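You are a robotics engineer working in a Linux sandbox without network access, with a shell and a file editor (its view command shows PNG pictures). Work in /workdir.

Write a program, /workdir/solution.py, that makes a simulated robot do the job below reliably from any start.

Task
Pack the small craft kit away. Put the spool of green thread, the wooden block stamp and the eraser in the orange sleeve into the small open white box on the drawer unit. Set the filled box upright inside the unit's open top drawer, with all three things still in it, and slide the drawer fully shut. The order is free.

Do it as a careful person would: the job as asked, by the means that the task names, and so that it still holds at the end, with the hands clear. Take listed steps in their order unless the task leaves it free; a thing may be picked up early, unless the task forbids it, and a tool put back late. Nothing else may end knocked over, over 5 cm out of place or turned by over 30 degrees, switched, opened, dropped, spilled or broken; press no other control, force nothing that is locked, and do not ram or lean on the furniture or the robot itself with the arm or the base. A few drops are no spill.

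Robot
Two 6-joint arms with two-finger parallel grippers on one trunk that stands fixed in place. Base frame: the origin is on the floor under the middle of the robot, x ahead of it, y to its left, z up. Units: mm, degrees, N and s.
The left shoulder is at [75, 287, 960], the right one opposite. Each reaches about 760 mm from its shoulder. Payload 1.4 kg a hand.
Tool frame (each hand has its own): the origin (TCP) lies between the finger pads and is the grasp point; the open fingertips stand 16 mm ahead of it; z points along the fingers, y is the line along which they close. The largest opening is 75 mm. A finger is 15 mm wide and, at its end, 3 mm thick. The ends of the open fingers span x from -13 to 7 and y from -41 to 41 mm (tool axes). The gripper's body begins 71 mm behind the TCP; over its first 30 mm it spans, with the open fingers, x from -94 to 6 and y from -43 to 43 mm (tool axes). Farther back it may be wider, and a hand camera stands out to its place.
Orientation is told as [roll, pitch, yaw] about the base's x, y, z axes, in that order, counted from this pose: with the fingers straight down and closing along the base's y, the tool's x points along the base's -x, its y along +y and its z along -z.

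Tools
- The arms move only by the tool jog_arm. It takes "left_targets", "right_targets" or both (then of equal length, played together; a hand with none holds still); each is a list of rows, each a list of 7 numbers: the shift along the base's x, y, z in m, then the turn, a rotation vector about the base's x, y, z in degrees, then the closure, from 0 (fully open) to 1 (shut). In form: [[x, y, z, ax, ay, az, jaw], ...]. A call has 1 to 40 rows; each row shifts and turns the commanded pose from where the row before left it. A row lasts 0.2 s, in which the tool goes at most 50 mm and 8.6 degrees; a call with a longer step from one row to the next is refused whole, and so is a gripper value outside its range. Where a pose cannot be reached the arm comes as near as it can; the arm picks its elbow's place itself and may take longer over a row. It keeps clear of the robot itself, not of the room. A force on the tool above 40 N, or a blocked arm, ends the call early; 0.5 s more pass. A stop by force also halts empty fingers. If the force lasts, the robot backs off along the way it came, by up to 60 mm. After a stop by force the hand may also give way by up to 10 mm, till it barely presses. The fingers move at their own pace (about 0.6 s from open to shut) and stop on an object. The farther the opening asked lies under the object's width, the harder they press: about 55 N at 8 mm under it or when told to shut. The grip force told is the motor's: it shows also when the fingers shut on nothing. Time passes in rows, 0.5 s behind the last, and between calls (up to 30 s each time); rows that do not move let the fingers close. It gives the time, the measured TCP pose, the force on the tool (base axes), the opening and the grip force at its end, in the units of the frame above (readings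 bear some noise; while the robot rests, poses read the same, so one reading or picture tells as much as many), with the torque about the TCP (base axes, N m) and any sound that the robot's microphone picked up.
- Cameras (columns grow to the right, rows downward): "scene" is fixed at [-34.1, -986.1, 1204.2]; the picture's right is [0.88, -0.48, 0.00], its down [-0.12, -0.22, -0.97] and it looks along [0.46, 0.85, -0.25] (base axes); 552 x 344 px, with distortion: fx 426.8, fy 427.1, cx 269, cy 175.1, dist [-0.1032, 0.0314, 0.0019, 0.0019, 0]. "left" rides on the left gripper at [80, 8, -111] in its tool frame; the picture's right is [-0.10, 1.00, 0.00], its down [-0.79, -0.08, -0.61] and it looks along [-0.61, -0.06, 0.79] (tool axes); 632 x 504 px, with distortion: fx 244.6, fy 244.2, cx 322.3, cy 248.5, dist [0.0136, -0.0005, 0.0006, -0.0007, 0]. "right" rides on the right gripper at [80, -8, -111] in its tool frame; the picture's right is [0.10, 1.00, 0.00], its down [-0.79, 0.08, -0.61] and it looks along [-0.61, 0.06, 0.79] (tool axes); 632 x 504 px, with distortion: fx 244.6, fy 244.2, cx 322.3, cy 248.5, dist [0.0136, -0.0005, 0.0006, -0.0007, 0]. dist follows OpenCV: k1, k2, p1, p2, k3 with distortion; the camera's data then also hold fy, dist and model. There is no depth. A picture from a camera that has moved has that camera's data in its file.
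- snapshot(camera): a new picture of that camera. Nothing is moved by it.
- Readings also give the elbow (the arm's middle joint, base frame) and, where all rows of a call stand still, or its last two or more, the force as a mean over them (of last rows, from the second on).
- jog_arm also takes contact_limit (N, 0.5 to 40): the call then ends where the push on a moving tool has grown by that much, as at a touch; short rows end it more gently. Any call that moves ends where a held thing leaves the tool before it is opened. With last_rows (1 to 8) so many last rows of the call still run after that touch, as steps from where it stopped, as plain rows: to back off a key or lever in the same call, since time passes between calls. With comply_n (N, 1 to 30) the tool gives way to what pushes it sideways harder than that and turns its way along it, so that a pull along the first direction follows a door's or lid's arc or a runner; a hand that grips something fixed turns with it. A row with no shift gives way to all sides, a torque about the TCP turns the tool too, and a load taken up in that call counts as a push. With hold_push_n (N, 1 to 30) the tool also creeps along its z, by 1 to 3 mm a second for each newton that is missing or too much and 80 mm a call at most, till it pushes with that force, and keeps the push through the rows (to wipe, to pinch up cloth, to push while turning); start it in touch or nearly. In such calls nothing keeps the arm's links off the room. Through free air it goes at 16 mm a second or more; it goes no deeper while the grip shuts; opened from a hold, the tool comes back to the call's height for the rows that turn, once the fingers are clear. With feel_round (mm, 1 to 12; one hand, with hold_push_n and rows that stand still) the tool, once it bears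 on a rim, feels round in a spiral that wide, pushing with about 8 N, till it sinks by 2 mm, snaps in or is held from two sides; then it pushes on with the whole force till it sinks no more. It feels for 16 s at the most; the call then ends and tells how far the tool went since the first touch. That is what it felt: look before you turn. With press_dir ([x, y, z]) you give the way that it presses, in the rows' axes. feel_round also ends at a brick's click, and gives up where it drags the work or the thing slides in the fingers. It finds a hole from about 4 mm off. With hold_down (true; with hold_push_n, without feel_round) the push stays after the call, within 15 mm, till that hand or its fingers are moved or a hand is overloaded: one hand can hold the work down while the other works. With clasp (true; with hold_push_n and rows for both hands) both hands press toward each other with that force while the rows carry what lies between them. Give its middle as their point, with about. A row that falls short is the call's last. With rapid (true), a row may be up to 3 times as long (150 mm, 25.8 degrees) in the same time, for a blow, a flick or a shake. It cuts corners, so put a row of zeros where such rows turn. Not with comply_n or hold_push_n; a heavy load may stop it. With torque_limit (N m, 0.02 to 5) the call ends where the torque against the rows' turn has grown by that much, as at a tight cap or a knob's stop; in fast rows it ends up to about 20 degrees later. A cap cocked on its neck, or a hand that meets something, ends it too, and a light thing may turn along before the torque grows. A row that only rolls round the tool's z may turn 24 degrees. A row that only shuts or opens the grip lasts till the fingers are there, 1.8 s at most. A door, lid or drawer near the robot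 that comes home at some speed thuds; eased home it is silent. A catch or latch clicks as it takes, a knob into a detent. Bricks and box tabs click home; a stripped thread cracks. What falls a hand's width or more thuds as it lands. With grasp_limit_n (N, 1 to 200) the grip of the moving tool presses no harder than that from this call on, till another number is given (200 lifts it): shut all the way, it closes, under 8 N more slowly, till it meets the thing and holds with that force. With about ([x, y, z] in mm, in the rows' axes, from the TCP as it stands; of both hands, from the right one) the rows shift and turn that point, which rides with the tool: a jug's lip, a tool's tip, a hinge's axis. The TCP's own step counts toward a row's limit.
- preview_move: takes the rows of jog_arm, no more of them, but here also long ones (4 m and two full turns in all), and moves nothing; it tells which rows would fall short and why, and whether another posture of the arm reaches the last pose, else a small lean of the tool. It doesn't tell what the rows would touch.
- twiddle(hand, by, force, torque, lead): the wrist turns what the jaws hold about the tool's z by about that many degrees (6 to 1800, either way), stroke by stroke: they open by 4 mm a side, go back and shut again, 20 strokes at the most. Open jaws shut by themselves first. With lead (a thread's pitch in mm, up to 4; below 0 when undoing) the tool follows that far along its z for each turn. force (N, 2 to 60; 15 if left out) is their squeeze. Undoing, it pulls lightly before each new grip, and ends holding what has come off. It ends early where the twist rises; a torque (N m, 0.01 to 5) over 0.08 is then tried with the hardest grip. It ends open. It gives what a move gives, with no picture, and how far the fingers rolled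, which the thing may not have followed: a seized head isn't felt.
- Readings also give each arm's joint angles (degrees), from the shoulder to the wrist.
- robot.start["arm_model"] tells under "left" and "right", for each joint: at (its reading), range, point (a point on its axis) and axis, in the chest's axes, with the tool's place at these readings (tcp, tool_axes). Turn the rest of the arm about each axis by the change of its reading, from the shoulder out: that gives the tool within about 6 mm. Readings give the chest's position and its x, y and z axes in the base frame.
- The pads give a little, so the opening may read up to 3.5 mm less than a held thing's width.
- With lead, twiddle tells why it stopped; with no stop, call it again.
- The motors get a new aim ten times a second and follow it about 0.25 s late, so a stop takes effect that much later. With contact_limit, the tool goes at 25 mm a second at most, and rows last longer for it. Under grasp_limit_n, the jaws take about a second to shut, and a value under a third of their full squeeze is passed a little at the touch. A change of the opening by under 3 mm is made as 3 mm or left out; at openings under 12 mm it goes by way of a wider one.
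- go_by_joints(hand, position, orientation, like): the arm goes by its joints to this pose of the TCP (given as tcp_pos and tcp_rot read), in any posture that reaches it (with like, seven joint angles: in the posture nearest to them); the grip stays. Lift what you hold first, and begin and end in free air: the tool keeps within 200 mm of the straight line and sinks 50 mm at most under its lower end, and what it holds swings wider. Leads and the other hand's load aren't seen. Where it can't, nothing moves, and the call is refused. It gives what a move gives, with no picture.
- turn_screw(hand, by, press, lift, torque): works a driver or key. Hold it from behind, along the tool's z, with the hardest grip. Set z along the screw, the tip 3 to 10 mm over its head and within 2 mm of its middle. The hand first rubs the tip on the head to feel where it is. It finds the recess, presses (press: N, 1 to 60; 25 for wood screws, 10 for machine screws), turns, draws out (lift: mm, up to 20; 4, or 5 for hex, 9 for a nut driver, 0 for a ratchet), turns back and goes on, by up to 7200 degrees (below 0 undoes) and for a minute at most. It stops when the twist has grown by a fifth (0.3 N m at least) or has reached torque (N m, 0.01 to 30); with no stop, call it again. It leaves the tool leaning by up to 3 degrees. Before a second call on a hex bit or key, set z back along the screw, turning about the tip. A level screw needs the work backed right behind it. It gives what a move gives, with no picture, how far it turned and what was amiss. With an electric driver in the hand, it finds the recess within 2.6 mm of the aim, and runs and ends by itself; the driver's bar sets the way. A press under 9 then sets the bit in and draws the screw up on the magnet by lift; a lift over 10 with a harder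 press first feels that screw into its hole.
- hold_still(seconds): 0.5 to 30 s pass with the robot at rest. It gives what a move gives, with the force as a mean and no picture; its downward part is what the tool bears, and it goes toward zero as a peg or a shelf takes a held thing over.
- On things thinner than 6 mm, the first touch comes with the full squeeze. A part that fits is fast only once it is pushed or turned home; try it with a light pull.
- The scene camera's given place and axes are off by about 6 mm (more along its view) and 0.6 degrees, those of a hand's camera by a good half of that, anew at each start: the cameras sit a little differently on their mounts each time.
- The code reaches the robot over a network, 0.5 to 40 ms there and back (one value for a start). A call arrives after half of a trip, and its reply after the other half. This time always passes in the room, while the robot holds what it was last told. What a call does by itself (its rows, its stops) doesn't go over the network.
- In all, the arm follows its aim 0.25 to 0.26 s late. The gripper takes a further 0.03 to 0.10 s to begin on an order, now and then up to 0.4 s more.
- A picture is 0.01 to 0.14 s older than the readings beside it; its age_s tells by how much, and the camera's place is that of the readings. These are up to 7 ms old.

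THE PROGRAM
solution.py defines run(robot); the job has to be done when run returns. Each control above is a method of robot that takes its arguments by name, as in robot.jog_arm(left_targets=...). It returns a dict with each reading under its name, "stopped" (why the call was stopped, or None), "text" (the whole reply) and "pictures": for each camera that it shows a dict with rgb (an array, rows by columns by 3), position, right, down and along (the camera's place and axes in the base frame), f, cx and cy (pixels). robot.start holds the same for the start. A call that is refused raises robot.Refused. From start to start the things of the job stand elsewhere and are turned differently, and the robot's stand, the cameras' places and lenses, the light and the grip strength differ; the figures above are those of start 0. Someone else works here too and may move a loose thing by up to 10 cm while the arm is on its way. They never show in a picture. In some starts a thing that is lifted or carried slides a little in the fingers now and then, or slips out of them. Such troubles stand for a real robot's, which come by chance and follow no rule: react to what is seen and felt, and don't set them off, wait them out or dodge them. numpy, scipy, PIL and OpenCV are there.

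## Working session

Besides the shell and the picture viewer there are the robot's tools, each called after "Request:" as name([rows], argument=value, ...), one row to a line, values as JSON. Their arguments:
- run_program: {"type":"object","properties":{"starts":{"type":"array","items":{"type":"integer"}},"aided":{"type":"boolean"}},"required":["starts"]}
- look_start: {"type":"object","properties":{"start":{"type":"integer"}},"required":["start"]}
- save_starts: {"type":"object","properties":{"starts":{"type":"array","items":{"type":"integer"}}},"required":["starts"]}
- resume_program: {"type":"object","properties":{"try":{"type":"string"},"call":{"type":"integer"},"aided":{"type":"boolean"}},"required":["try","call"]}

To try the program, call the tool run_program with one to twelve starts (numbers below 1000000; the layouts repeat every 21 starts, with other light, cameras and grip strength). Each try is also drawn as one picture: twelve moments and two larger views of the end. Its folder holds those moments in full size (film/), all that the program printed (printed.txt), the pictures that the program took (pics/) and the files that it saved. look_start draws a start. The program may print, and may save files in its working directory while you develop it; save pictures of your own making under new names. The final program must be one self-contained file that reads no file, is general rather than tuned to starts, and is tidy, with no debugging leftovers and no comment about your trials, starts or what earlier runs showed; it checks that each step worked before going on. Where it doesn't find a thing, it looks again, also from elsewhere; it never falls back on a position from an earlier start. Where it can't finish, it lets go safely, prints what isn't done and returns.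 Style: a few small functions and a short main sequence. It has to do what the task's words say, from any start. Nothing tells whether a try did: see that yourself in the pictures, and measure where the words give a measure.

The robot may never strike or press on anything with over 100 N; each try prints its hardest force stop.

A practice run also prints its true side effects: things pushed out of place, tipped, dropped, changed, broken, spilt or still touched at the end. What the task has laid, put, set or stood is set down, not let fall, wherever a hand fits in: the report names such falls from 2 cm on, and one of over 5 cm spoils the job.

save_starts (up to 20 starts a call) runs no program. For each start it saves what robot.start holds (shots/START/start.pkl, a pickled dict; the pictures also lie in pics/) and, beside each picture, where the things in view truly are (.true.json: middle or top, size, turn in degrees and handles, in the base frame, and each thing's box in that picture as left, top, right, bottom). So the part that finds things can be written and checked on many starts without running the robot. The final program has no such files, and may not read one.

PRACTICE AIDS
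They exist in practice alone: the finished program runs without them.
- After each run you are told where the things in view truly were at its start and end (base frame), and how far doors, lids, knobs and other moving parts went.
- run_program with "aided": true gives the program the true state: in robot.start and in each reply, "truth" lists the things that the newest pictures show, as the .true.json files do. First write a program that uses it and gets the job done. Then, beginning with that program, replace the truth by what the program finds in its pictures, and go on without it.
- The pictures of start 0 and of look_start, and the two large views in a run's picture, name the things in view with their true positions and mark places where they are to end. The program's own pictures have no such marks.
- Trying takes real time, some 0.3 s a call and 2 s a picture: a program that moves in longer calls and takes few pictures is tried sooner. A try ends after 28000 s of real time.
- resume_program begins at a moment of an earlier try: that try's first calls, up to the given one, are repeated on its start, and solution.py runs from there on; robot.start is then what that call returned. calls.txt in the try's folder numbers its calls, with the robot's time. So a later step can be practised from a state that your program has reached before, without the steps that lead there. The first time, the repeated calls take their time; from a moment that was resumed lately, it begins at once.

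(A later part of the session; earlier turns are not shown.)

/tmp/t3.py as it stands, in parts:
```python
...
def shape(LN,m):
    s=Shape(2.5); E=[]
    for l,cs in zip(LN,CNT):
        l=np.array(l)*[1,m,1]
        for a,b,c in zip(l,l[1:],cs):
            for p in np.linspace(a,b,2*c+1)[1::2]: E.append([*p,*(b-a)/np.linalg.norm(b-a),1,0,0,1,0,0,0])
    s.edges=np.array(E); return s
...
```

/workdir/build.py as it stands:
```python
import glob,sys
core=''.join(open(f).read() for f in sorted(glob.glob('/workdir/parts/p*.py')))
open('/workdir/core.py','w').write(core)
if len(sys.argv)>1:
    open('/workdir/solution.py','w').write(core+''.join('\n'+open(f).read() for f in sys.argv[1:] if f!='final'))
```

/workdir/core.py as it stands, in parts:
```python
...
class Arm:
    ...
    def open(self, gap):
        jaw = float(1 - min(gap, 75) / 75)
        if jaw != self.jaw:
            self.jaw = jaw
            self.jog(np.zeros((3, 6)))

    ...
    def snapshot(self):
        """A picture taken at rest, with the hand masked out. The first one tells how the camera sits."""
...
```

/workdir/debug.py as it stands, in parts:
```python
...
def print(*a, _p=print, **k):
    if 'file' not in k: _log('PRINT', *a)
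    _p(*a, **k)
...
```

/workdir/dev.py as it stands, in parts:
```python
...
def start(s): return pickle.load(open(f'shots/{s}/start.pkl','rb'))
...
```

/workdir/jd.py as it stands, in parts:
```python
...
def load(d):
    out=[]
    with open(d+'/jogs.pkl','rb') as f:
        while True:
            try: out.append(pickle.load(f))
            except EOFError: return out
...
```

View /workdir/viz/a.png

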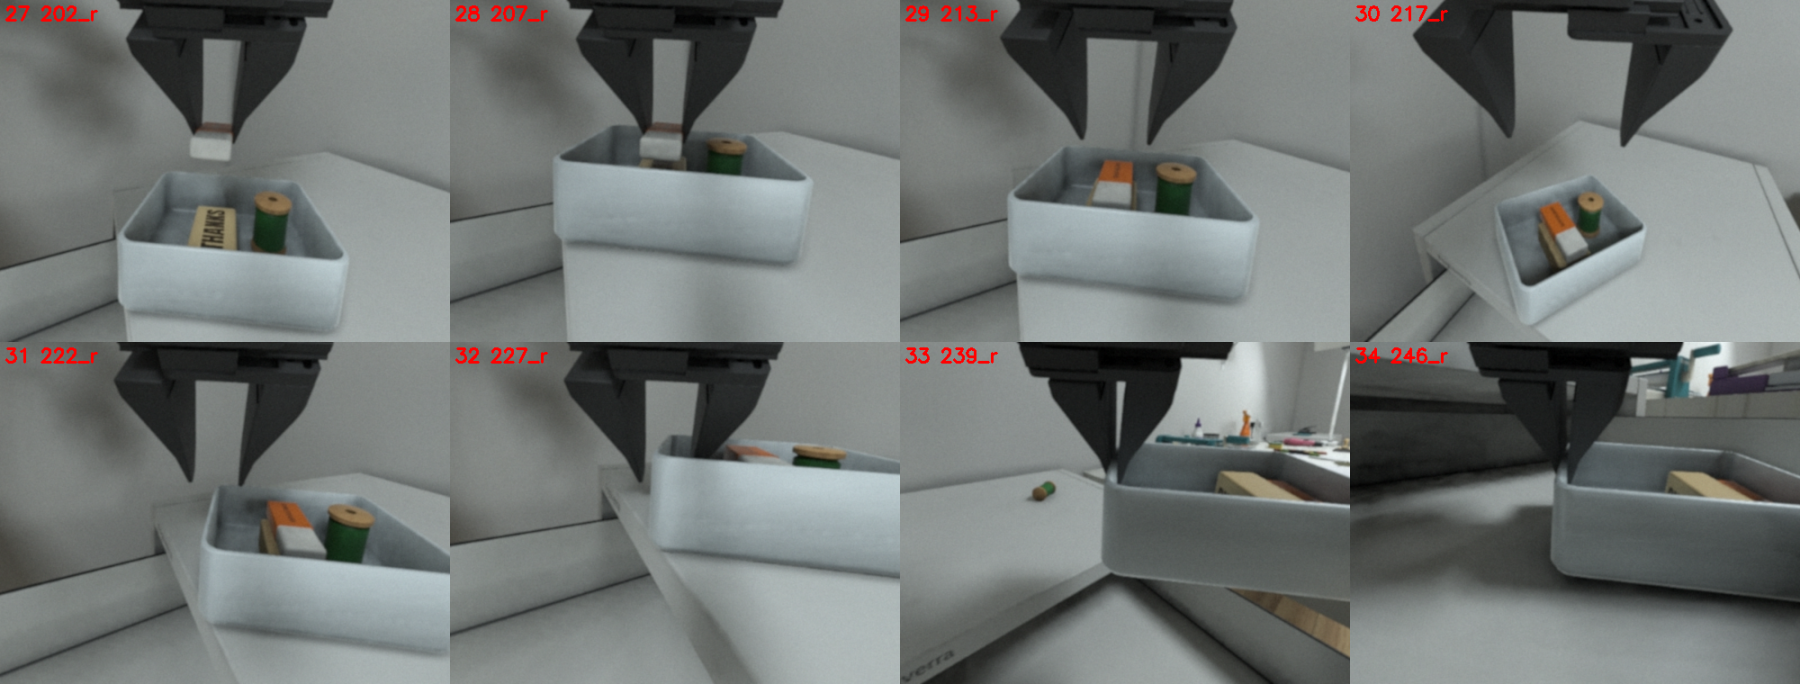

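```bash
cd /workdir; cp solution.py /tmp/solution_r36.py; grep snapshot runs/036_start412/calls.txt | sed -n 33,37p; sed -n 205,222p runs/036_start412/calls.txt | tr '\n' ';'; cat > solution.py <<'E'
def run(robot):
    print({k: v for k, v in robot.start.items() if k.startswith("right_") and "joint" not in k or k in ("stopped", "time_s")})
    print([l for l in robot.start["text"].split("\n") if "heard" in l])
    robot.snapshot(camera="right")
    robot.snapshot(camera="scene")
E
```

```text
189 309.2 s snapshot
194 314.6 s snapshot
205 334.1 s snapshot
212 347.8 s snapshot
220 358.7 s snapshot
205 334.1 s snapshot;206 337.4 s jog_arm;207 343.9 s jog_arm;208 344.7 s jog_arm;209 346.0 s jog_arm;210 346.7 s jog_arm;211 347.8 s hold_still;212 347.8 s snapshot;213 350.5 s jog_arm;214 351.5 s jog_arm;215 352.2 s jog_arm;216 352.9 s jog_arm;217 354.7 s jog_arm;218 357.7 s jog_arm;219 358.7 s hold_still;220 358.7 s snapshot;221 361.8 s jog_arm;222 368.0 s jog_arm;
```

```bash
cd /workdir; sed -n 189,205p runs/036_start412/calls.txt | tr '\n' ';'
```

```text
189 309.2 s snapshot;190 310.9 s jog_arm;191 312.2 s jog_arm;192 313.6 s jog_arm;193 314.6 s hold_still;194 314.6 s snapshot;195 316.2 s jog_arm;196 316.9 s jog_arm;197 317.6 s jog_arm;198 319.0 s jog_arm;199 321.3 s jog_arm;200 322.2 s jog_arm;201 330.8 s jog_arm;202 331.6 s jog_arm;203 333.1 s jog_arm;204 334.1 s hold_still;205 334.1 s snapshot;
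```

Request:
resume_program(try="036_start412", call=198)

```text
start 412: the program ran to its end; ended at 319 s after 2 calls; force stops 0; side effects: keepsake box is still touched; picture: runs/037_start412/film.png
truly, at the start (base frame, mm): thread spool middle [752.0, -222.0, 801.0], turned -177.0 degrees; storage box middle [680.0, -113.0, 802.0], turned 172.0 degrees; wood block stamp middle [599.0, -235.0, 793.0], turned 8.0 degrees; eraser middle [672.0, 55.0, 786.0], turned -121.0 degrees; top craft drawer unit drawer inside top [491.0, -80.0, 649.0], turned -90.0 degrees; top craft drawer unit drawer middle [408.0, -80.0, 680.0], slid to 240.0 (shut 0.0, open 335.0); punch plunger middle [409.0, -430.0, 800.0], slid to -0.0 (shut 0.0, open 16.0); punch lever middle [441.0, -430.0, 808.0], turned to -9.0 degrees (shut -9.0, open 2.0); circle punch middle [441.0, -430.0, 784.0], turned -90.0 degrees
truly, at the end (base frame, mm): thread spool middle [635.0, -54.0, 806.0], turned 138.0 degrees; storage box middle [603.0, -43.0, 803.0], turned 148.0 degrees; wood block stamp middle [588.0, -46.0, 798.0], turned 58.0 degrees; eraser middle [592.0, -42.0, 817.0], turned -121.0 degrees; top craft drawer unit drawer inside top [491.0, -80.0, 649.0], turned -90.0 degrees; top craft drawer unit drawer middle [408.0, -80.0, 680.0], slid to 240.0 (shut 0.0, open 335.0); second craft drawer unit drawer middle [648.0, -80.0, 557.0], slid to 0.0 (shut 0.0, open 335.0); circle punch middle [441.0, -430.0, 784.0], turned -90.0 degrees; punch lever middle [441.0, -430.0, 808.0], turned to -9.0 degrees (shut -9.0, open 2.0); punch plunger middle [409.0, -430.0, 800.0], slid to -0.0 (shut 0.0, open 16.0)
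truly, parts that move: top craft drawer unit drawer slides from 0 (shut) to 335 (open) mm: 240 at the start, 240 to 240 on the way, 240 at the end; punch plunger slides from 0 (shut) to 16 (open) mm: -0 at the start, -0 to -0 on the way, -0 at the end; punch lever turns from -9 (shut) to 2 (open) degrees: -9 at the start, -9 to -9 on the way, -9 at the end; second craft drawer unit drawer slides from 0 (shut) to 335 (open) mm: 0 at the start, 0 to 0 on the way, 0 at the end; press roller turns from 0 (shut) to 360 (open) degrees: 0 at the start, 0 to 0 on the way, 0 at the end; stapler arm turns from 0 (shut) to 9 (open) degrees: -0 at the start, -0 to -0 on the way, -0 at the end; press crank turns from 0 (shut) to 360 (open) degrees: 0 at the start, 0 to 0 on the way, 0 at the end; embossing folder cover turns from 0 (shut) to 99 (open) degrees: -0 at the start, -0 to -0 on the way, -0 at the end
{'stopped': None, 'time_s': 319.0, 'right_tcp_pos': [553.2, -1.7, 818.9], 'right_tcp_rot': [-4.0, -41.3, 62.2], 'right_contact_force': [2.0, 1.3, 0.0], 'right_mean force': [1.42, 1.02, -0.17], 'right_ft_torque': [0.01, 0.02, 0.01], 'right_finger_gap': 2.2, 'right_finger_force': 58.2, 'right_elbow': [259.8, -194.2, 1125.1]}
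[]
```

Request:
resume_program(try="036_start412", call=200)

```text
start 412: the program ran to its end; ended at 322 s after 2 calls; force stops 0; side effects: keepsake box is still touched; picture: runs/038_start412/film.png
truly, at the start (base frame, mm): thread spool middle [752.0, -222.0, 801.0], turned -177.0 degrees; storage box middle [680.0, -113.0, 802.0], turned 172.0 degrees; wood block stamp middle [599.0, -235.0, 793.0], turned 8.0 degrees; eraser middle [672.0, 55.0, 786.0], turned -121.0 degrees; top craft drawer unit drawer inside top [491.0, -80.0, 649.0], turned -90.0 degrees; top craft drawer unit drawer middle [408.0, -80.0, 680.0], slid to 240.0 (shut 0.0, open 335.0); punch plunger middle [409.0, -430.0, 800.0], slid to -0.0 (shut 0.0, open 16.0); punch lever middle [441.0, -430.0, 808.0], turned to -9.0 degrees (shut -9.0, open 2.0); circle punch middle [441.0, -430.0, 784.0], turned -90.0 degrees
truly, at the end (base frame, mm): thread spool middle [627.0, -58.0, 911.0], turned 138.0 degrees; storage box middle [596.0, -46.0, 909.0], turned 148.0 degrees; wood block stamp middle [581.0, -50.0, 905.0], turned 58.0 degrees; eraser middle [585.0, -46.0, 924.0], turned -121.0 degrees; top craft drawer unit drawer inside top [491.0, -80.0, 649.0], turned -90.0 degrees; top craft drawer unit drawer middle [408.0, -80.0, 680.0], slid to 240.0 (shut 0.0, open 335.0); second craft drawer unit drawer middle [648.0, -80.0, 557.0], slid to 0.0 (shut 0.0, open 335.0); punch lever middle [441.0, -430.0, 808.0], turned to -9.0 degrees (shut -9.0, open 2.0)
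truly, parts that move: top craft drawer unit drawer slides from 0 (shut) to 335 (open) mm: 240 at the start, 240 to 240 on the way, 240 at the end; punch plunger slides from 0 (shut) to 16 (open) mm: -0 at the start, -0 to -0 on the way, -0 at the end; punch lever turns from -9 (shut) to 2 (open) degrees: -9 at the start, -9 to -9 on the way, -9 at the end; second craft drawer unit drawer slides from 0 (shut) to 335 (open) mm: 0 at the start, 0 to 0 on the way, 0 at the end; third craft drawer unit drawer slides from 0 (shut) to 335 (open) mm: 0 at the start, 0 to 0 on the way, 0 at the end
{'stopped': None, 'time_s': 322.2, 'right_tcp_pos': [545.8, -4.5, 927.3], 'right_tcp_rot': [-2.0, -39.0, 61.0], 'right_contact_force': [-3.2, -1.8, -5.7], 'right_ft_torque': [0.13, -0.01, 0.05], 'right_finger_gap': 2.2, 'right_finger_force': 57.5, 'right_elbow': [246.0, -200.9, 1142.1]}
[]
```

Request:
resume_program(try="036_start412", call=201)

```text
start 412: the program ran to its end; ended at 331 s after 2 calls; force stops 0; side effects: keepsake box is still touched; picture: runs/039_start412/film.png
truly, at the start (base frame, mm): thread spool middle [752.0, -222.0, 801.0], turned -177.0 degrees; storage box middle [680.0, -113.0, 802.0], turned 172.0 degrees; wood block stamp middle [599.0, -235.0, 793.0], turned 8.0 degrees; eraser middle [672.0, 55.0, 786.0], turned -121.0 degrees; top craft drawer unit drawer inside top [491.0, -80.0, 649.0], turned -90.0 degrees; top craft drawer unit drawer middle [408.0, -80.0, 680.0], slid to 240.0 (shut 0.0, open 335.0); punch plunger middle [409.0, -430.0, 800.0], slid to -0.0 (shut 0.0, open 16.0); punch lever middle [441.0, -430.0, 808.0], turned to -9.0 degrees (shut -9.0, open 2.0); circle punch middle [441.0, -430.0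, 784.0], turned -90.0 degrees
truly, at the end (base frame, mm): thread spool middle [403.0, -139.0, 912.0], turned 35.0 degrees; storage box middle [421.0, -111.0, 910.0], turned 46.0 degrees; wood block stamp middle [422.0, -96.0, 905.0], turned -44.0 degrees; eraser middle [424.0, -100.0, 924.0], turned 137.0 degrees; top craft drawer unit drawer inside top [491.0, -80.0, 649.0], turned -90.0 degrees; top craft drawer unit drawer middle [408.0, -80.0, 680.0], slid to 240.0 (shut 0.0, open 335.0); punch lever middle [441.0, -430.0, 808.0], turned to -9.0 degrees (shut -9.0, open 2.0); punch plunger middle [409.0, -430.0, 800.0], slid to -0.0 (shut 0.0, open 16.0); circle punch middle [441.0, -430.0, 784.0], turned -90.0 degrees; second craft drawer unit drawer middle [648.0, -80.0, 557.0], slid to 0.0 (shut 0.0, open 335.0)
truly, parts that move: top craft drawer unit drawer slides from 0 (shut) to 335 (open) mm: 240 at the start, 240 to 240 on the way, 240 at the end; punch plunger slides from 0 (shut) to 16 (open) mm: -0 at the start, -0 to -0 on the way, -0 at the end; punch lever turns from -9 (shut) to 2 (open) degrees: -9 at the start, -9 to -9 on the way, -9 at the end; second craft drawer unit drawer slides from 0 (shut) to 335 (open) mm: 0 at the start, 0 to 0 on the way, 0 at the end; third craft drawer unit drawer slides from 0 (shut) to 335 (open) mm: 0 at the start, 0 to 0 on the way, 0 at the end
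{'stopped': None, 'time_s': 330.8, 'right_tcp_pos': [465.7, -62.8, 926.7], 'right_tcp_rot': [0.4, -43.2, -42.3], 'right_contact_force': [-6.1, -8.1, -4.3], 'right_ft_torque': [0.15, -0.03, 0.05], 'right_finger_gap': 2.2, 'right_finger_force': 57.5, 'right_elbow': [205.0, -177.9, 1162.1]}
[]
```

```bash
cd /workdir; ls runs/039_start412 runs/039_start412/film runs/039_start412/pics | head -60
```

```text
runs/039_start412:
calls.txt
film
film.png
pics
printed.txt
solution.py

runs/039_start412/film:
00_318s.png
01_318s.png
02_318s.png
03_331s.png
04_331s.png
05_331s.png
06_331s.png
07_331s.png
08_331s.png
09_331s.png
10_331s.png
11_331s.png

runs/039_start412/pics:
237_right.json
237_right.png
238_scene.json
238_scene.png
```

Request:
resume_program(try="036_start412", call=202)

```text
start 412: the program ran to its end; ended at 332 s after 2 calls; force stops 0; side effects: keepsake box is still touched; picture: runs/040_start412/film.png
truly, at the start (base frame, mm): thread spool middle [752.0, -222.0, 801.0], turned -177.0 degrees; storage box middle [680.0, -113.0, 802.0], turned 172.0 degrees; wood block stamp middle [599.0, -235.0, 793.0], turned 8.0 degrees; eraser middle [672.0, 55.0, 786.0], turned -121.0 degrees; top craft drawer unit drawer inside top [491.0, -80.0, 649.0], turned -90.0 degrees; top craft drawer unit drawer middle [408.0, -80.0, 680.0], slid to 240.0 (shut 0.0, open 335.0); punch plunger middle [409.0, -430.0, 800.0], slid to -0.0 (shut 0.0, open 16.0); punch lever middle [441.0, -430.0, 808.0], turned to -9.0 degrees (shut -9.0, open 2.0); circle punch middle [441.0, -430.0, 784.0], turned -90.0 degrees
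truly, at the end (base frame, mm): thread spool middle [400.0, -139.0, 907.0], turned 33.0 degrees; storage box middle [419.0, -111.0, 904.0], turned 44.0 degrees; wood block stamp middle [420.0, -96.0, 899.0], turned -46.0 degrees; eraser middle [421.0, -100.0, 918.0], turned 135.0 degrees; top craft drawer unit drawer inside top [491.0, -80.0, 649.0], turned -90.0 degrees; top craft drawer unit drawer middle [408.0, -80.0, 680.0], slid to 240.0 (shut 0.0, open 335.0); punch lever middle [441.0, -430.0, 808.0], turned to -9.0 degrees (shut -9.0, open 2.0); punch plunger middle [409.0, -430.0, 800.0], slid to -0.0 (shut 0.0, open 16.0); circle punch middle [441.0, -430.0, 784.0], turned -90.0 degrees; second craft drawer unit drawer middle [648.0, -80.0, 557.0], slid to 0.0 (shut 0.0, open 335.0)
truly, parts that move: top craft drawer unit drawer slides from 0 (shut) to 335 (open) mm: 240 at the start, 240 to 240 on the way, 240 at the end; punch plunger slides from 0 (shut) to 16 (open) mm: -0 at the start, -0 to -0 on the way, -0 at the end; punch lever turns from -9 (shut) to 2 (open) degrees: -9 at the start, -9 to -9 on the way, -9 at the end; second craft drawer unit drawer slides from 0 (shut) to 335 (open) mm: 0 at the start, 0 to 0 on the way, 0 at the end; third craft drawer unit drawer slides from 0 (shut) to 335 (open) mm: 0 at the start, 0 to 0 on the way, 0 at the end
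{'stopped': None, 'time_s': 331.6, 'right_tcp_pos': [464.7, -65.2, 921.3], 'right_tcp_rot': [0.5, -43.5, -44.4], 'right_contact_force': [1.7, 1.1, -2.2], 'right_ft_torque': [0.08, -0.07, 0.05], 'right_finger_gap': 2.2, 'right_finger_force': 57.5, 'right_elbow': [207.0, -175.9, 1160.1]}
[]
```

Request:
resume_program(try="036_start412", call=203)

```text
start 412: the program ran to its end; ended at 333 s after 2 calls; force stops 0; side effects: keepsake box is still touched; picture: runs/041_start412/film.png
truly, at the start (base frame, mm): thread spool middle [752.0, -222.0, 801.0], turned -177.0 degrees; storage box middle [680.0, -113.0, 802.0], turned 172.0 degrees; wood block stamp middle [599.0, -235.0, 793.0], turned 8.0 degrees; eraser middle [672.0, 55.0, 786.0], turned -121.0 degrees; top craft drawer unit drawer inside top [491.0, -80.0, 649.0], turned -90.0 degrees; top craft drawer unit drawer middle [408.0, -80.0, 680.0], slid to 240.0 (shut 0.0, open 335.0); punch plunger middle [409.0, -430.0, 800.0], slid to -0.0 (shut 0.0, open 16.0); punch lever middle [441.0, -430.0, 808.0], turned to -9.0 degrees (shut -9.0, open 2.0); circle punch middle [441.0, -430.0, 784.0], turned -90.0 degrees
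truly, at the end (base frame, mm): thread spool middle [395.0, -142.0, 892.0], turned 34.0 degrees; storage box middle [414.0, -114.0, 890.0], turned 45.0 degrees; wood block stamp middle [414.0, -98.0, 886.0], turned -46.0 degrees; eraser middle [416.0, -103.0, 905.0], turned 135.0 degrees; top craft drawer unit drawer inside top [491.0, -80.0, 649.0], turned -90.0 degrees; top craft drawer unit drawer middle [408.0, -80.0, 680.0], slid to 240.0 (shut 0.0, open 335.0); punch lever middle [441.0, -430.0, 808.0], turned to -9.0 degrees (shut -9.0, open 2.0); punch plunger middle [409.0, -430.0, 800.0], slid to -0.0 (shut 0.0, open 16.0); circle punch middle [441.0, -430.0, 784.0], turned -90.0 degrees; second craft drawer unit drawer middle [648.0, -80.0, 557.0], slid to 0.0 (shut 0.0, open 335.0)
truly, parts that move: top craft drawer unit drawer slides from 0 (shut) to 335 (open) mm: 240 at the start, 240 to 240 on the way, 240 at the end; punch plunger slides from 0 (shut) to 16 (open) mm: -0 at the start, -0 to -0 on the way, -0 at the end; punch lever turns from -9 (shut) to 2 (open) degrees: -9 at the start, -9 to -9 on the way, -9 at the end; second craft drawer unit drawer slides from 0 (shut) to 335 (open) mm: 0 at the start, 0 to 0 on the way, 0 at the end; third craft drawer unit drawer slides from 0 (shut) to 335 (open) mm: 0 at the start, 0 to 0 on the way, 0 at the end
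{'stopped': None, 'time_s': 333.1, 'right_tcp_pos': [460.2, -69.4, 909.9], 'right_tcp_rot': [2.9, -42.6, -45.5], 'right_contact_force': [3.9, 5.1, -1.9], 'right_ft_torque': [0.04, -0.08, -0.04], 'right_finger_gap': 2.2, 'right_finger_force': 57.5, 'right_elbow': [198.0, -184.9, 1170.1]}
[]
```

Request:
resume_program(try="036_start412", call=205)

```text
start 412: the program ran to its end; ended at 334 s after 2 calls; force stops 0; side effects: keepsake box is still touched; picture: runs/042_start412/film.png
truly, at the start (base frame, mm): thread spool middle [752.0, -222.0, 801.0], turned -177.0 degrees; storage box middle [680.0, -113.0, 802.0], turned 172.0 degrees; wood block stamp middle [599.0, -235.0, 793.0], turned 8.0 degrees; eraser middle [672.0, 55.0, 786.0], turned -121.0 degrees; top craft drawer unit drawer inside top [491.0, -80.0, 649.0], turned -90.0 degrees; top craft drawer unit drawer middle [408.0, -80.0, 680.0], slid to 240.0 (shut 0.0, open 335.0); punch plunger middle [409.0, -430.0, 800.0], slid to -0.0 (shut 0.0, open 16.0); punch lever middle [441.0, -430.0, 808.0], turned to -9.0 degrees (shut -9.0, open 2.0); circle punch middle [441.0, -430.0, 784.0], turned -90.0 degrees
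truly, at the end (base frame, mm): thread spool middle [395.0, -142.0, 892.0], turned 34.0 degrees; storage box middle [414.0, -114.0, 890.0], turned 45.0 degrees; wood block stamp middle [414.0, -98.0, 886.0], turned -46.0 degrees; eraser middle [416.0, -103.0, 905.0], turned 135.0 degrees; top craft drawer unit drawer inside top [491.0, -80.0, 649.0], turned -90.0 degrees; top craft drawer unit drawer middle [408.0, -80.0, 680.0], slid to 240.0 (shut 0.0, open 335.0); punch lever middle [441.0, -430.0, 808.0], turned to -9.0 degrees (shut -9.0, open 2.0); punch plunger middle [409.0, -430.0, 800.0], slid to -0.0 (shut 0.0, open 16.0); circle punch middle [441.0, -430.0, 784.0], turned -90.0 degrees; second craft drawer unit drawer middle [648.0, -80.0, 557.0], slid to 0.0 (shut 0.0, open 335.0)
truly, parts that move: top craft drawer unit drawer slides from 0 (shut) to 335 (open) mm: 240 at the start, 240 to 240 on the way, 240 at the end; punch plunger slides from 0 (shut) to 16 (open) mm: -0 at the start, -0 to -0 on the way, -0 at the end; punch lever turns from -9 (shut) to 2 (open) degrees: -9 at the start, -9 to -9 on the way, -9 at the end; second craft drawer unit drawer slides from 0 (shut) to 335 (open) mm: 0 at the start, 0 to 0 on the way, 0 at the end
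{'stopped': None, 'time_s': 334.1, 'right_tcp_pos': [460.4, -69.5, 909.6], 'right_tcp_rot': [2.9, -42.6, -45.5], 'right_contact_force': [2.5, 5.0, -0.6], 'right_ft_torque': [0.03, -0.1, -0.05], 'right_finger_gap': 2.2, 'right_finger_force': 58.2, 'right_elbow': [197.8, -185.2, 1170.1]}
[]
```

```bash
cd /workdir; ls runs/036_start412/pics | sed -n 60,84p | tr '\n' ' '; for i in 227 239 246; do python -c "
import json;j=json.load(open('runs/036_start412/pics/${i}_right.json'));print(j['position'],j.get('age_s'),j.get('time_s'))"; done; cat runs/042*/pics/*right.json | head -30
```

```text
186_right.png 194_right.json 194_right.png 202_right.json 202_right.png 207_right.json 207_right.png 213_right.json 213_right.png 217_right.json 217_right.png 222_right.json 222_right.png 227_right.json 227_right.png 239_right.json 239_right.png 246_right.json 246_right.png 255_right.json 255_right.png 260_right.json 260_right.png 263_right.json 263_right.png [492.0, -126.1, 844.6] 0.028 None
[358.3, 14.6, 936.9] 0.036 None
[352.6, -1.4, 728.6] 0.037 None
{"position": [357.6, 14.9, 936.6], "right": [0.6348, 0.7722, -0.0288], "down": [0.147, -0.084, 0.9856], "along": [0.7586, -0.6298, -0.1668], "f": 244.6, "cx": 322.3, "cy": 248.5, "fy": 244.2, "dist": [0.0136, -0.0005, 0.0006, -0.0007, 0], "model": "radial", "age_s": 0.036}{"position": [357.6, 14.9, 936.6], "right": [0.6348, 0.7722, -0.0288], "down": [0.147, -0.084, 0.9856], "along": [0.7586, -0.6299, -0.1668], "f": 244.6, "cx": 322.3, "cy": 248.5, "fy": 244.2, "dist": [0.0136, -0.0005, 0.0006, -0.0007, 0], "model": "radial", "age_s": 0.02}
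```

```bash
cd /workdir; cp /tmp/solution_r36.py solution.py; ls runs/042*/pics; python - <<'E'
import cv2,glob,numpy as np
a=cv2.imread('runs/036_start412/pics/239_right.png')[::-1,::-1]
b=cv2.imread(sorted(glob.glob('runs/042*/pics/*right.png'))[0])[::-1,::-1]
c=cv2.imread('runs/036_start412/film/08_351s.png'); d=cv2.imread('runs/036_start412/film/07_279s.png'); print(c.shape)
c=cv2.resize(np.hstack([d,c]),(1264,int(c.shape[0]*632/c.shape[1])))
cv2.imwrite('viz/a.png',np.vstack([np.hstack([a,b]),c]))
E
```

```text
242_right.json
242_right.png
243_right.json
243_right.png
244_scene.json
244_scene.png
(400, 640, 3)
```

View /workdir/viz/a.png

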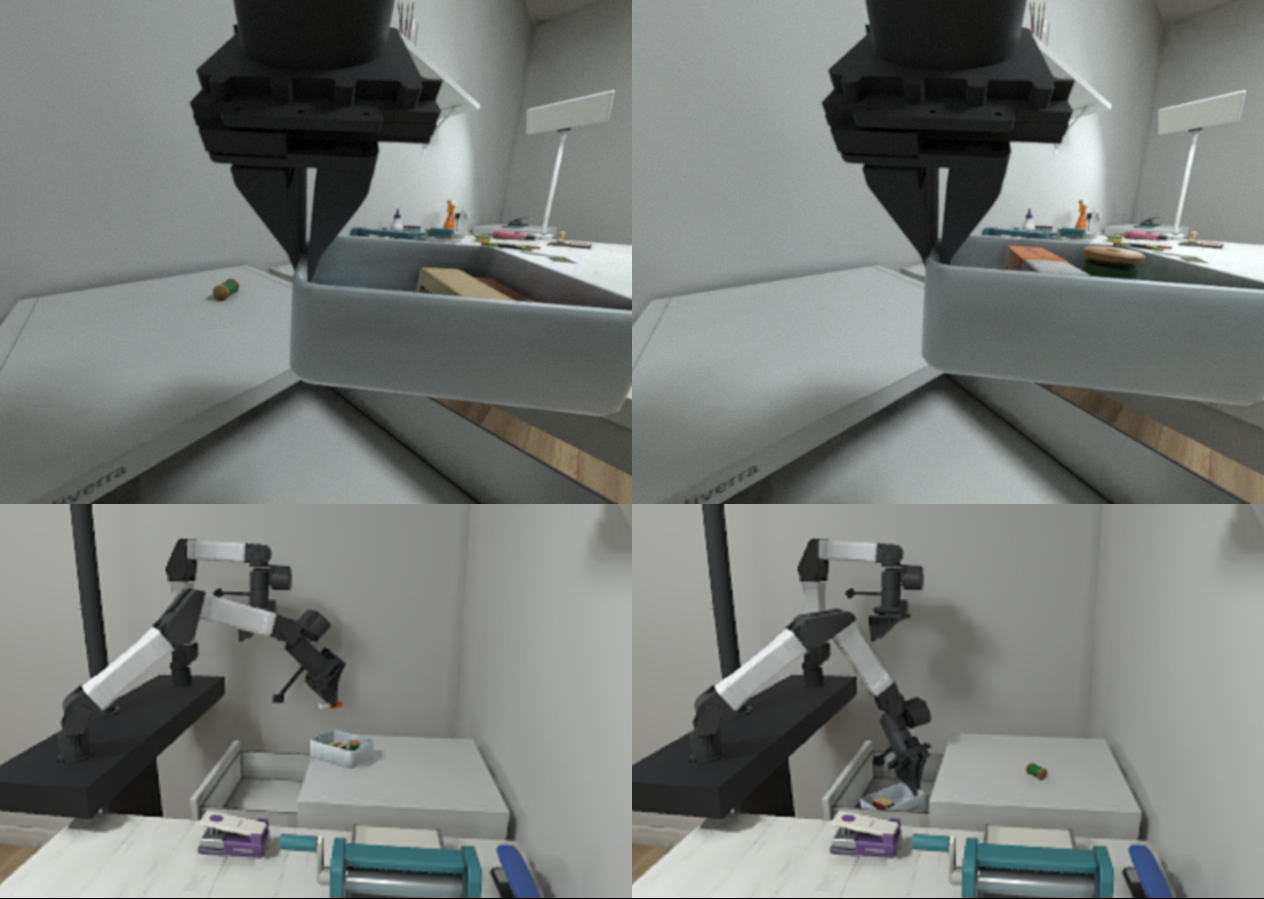

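```bash
cd /workdir
cp /tmp/solution_r36.py good_r36.py; python build.py debug.py
```

```text
(no output)
```

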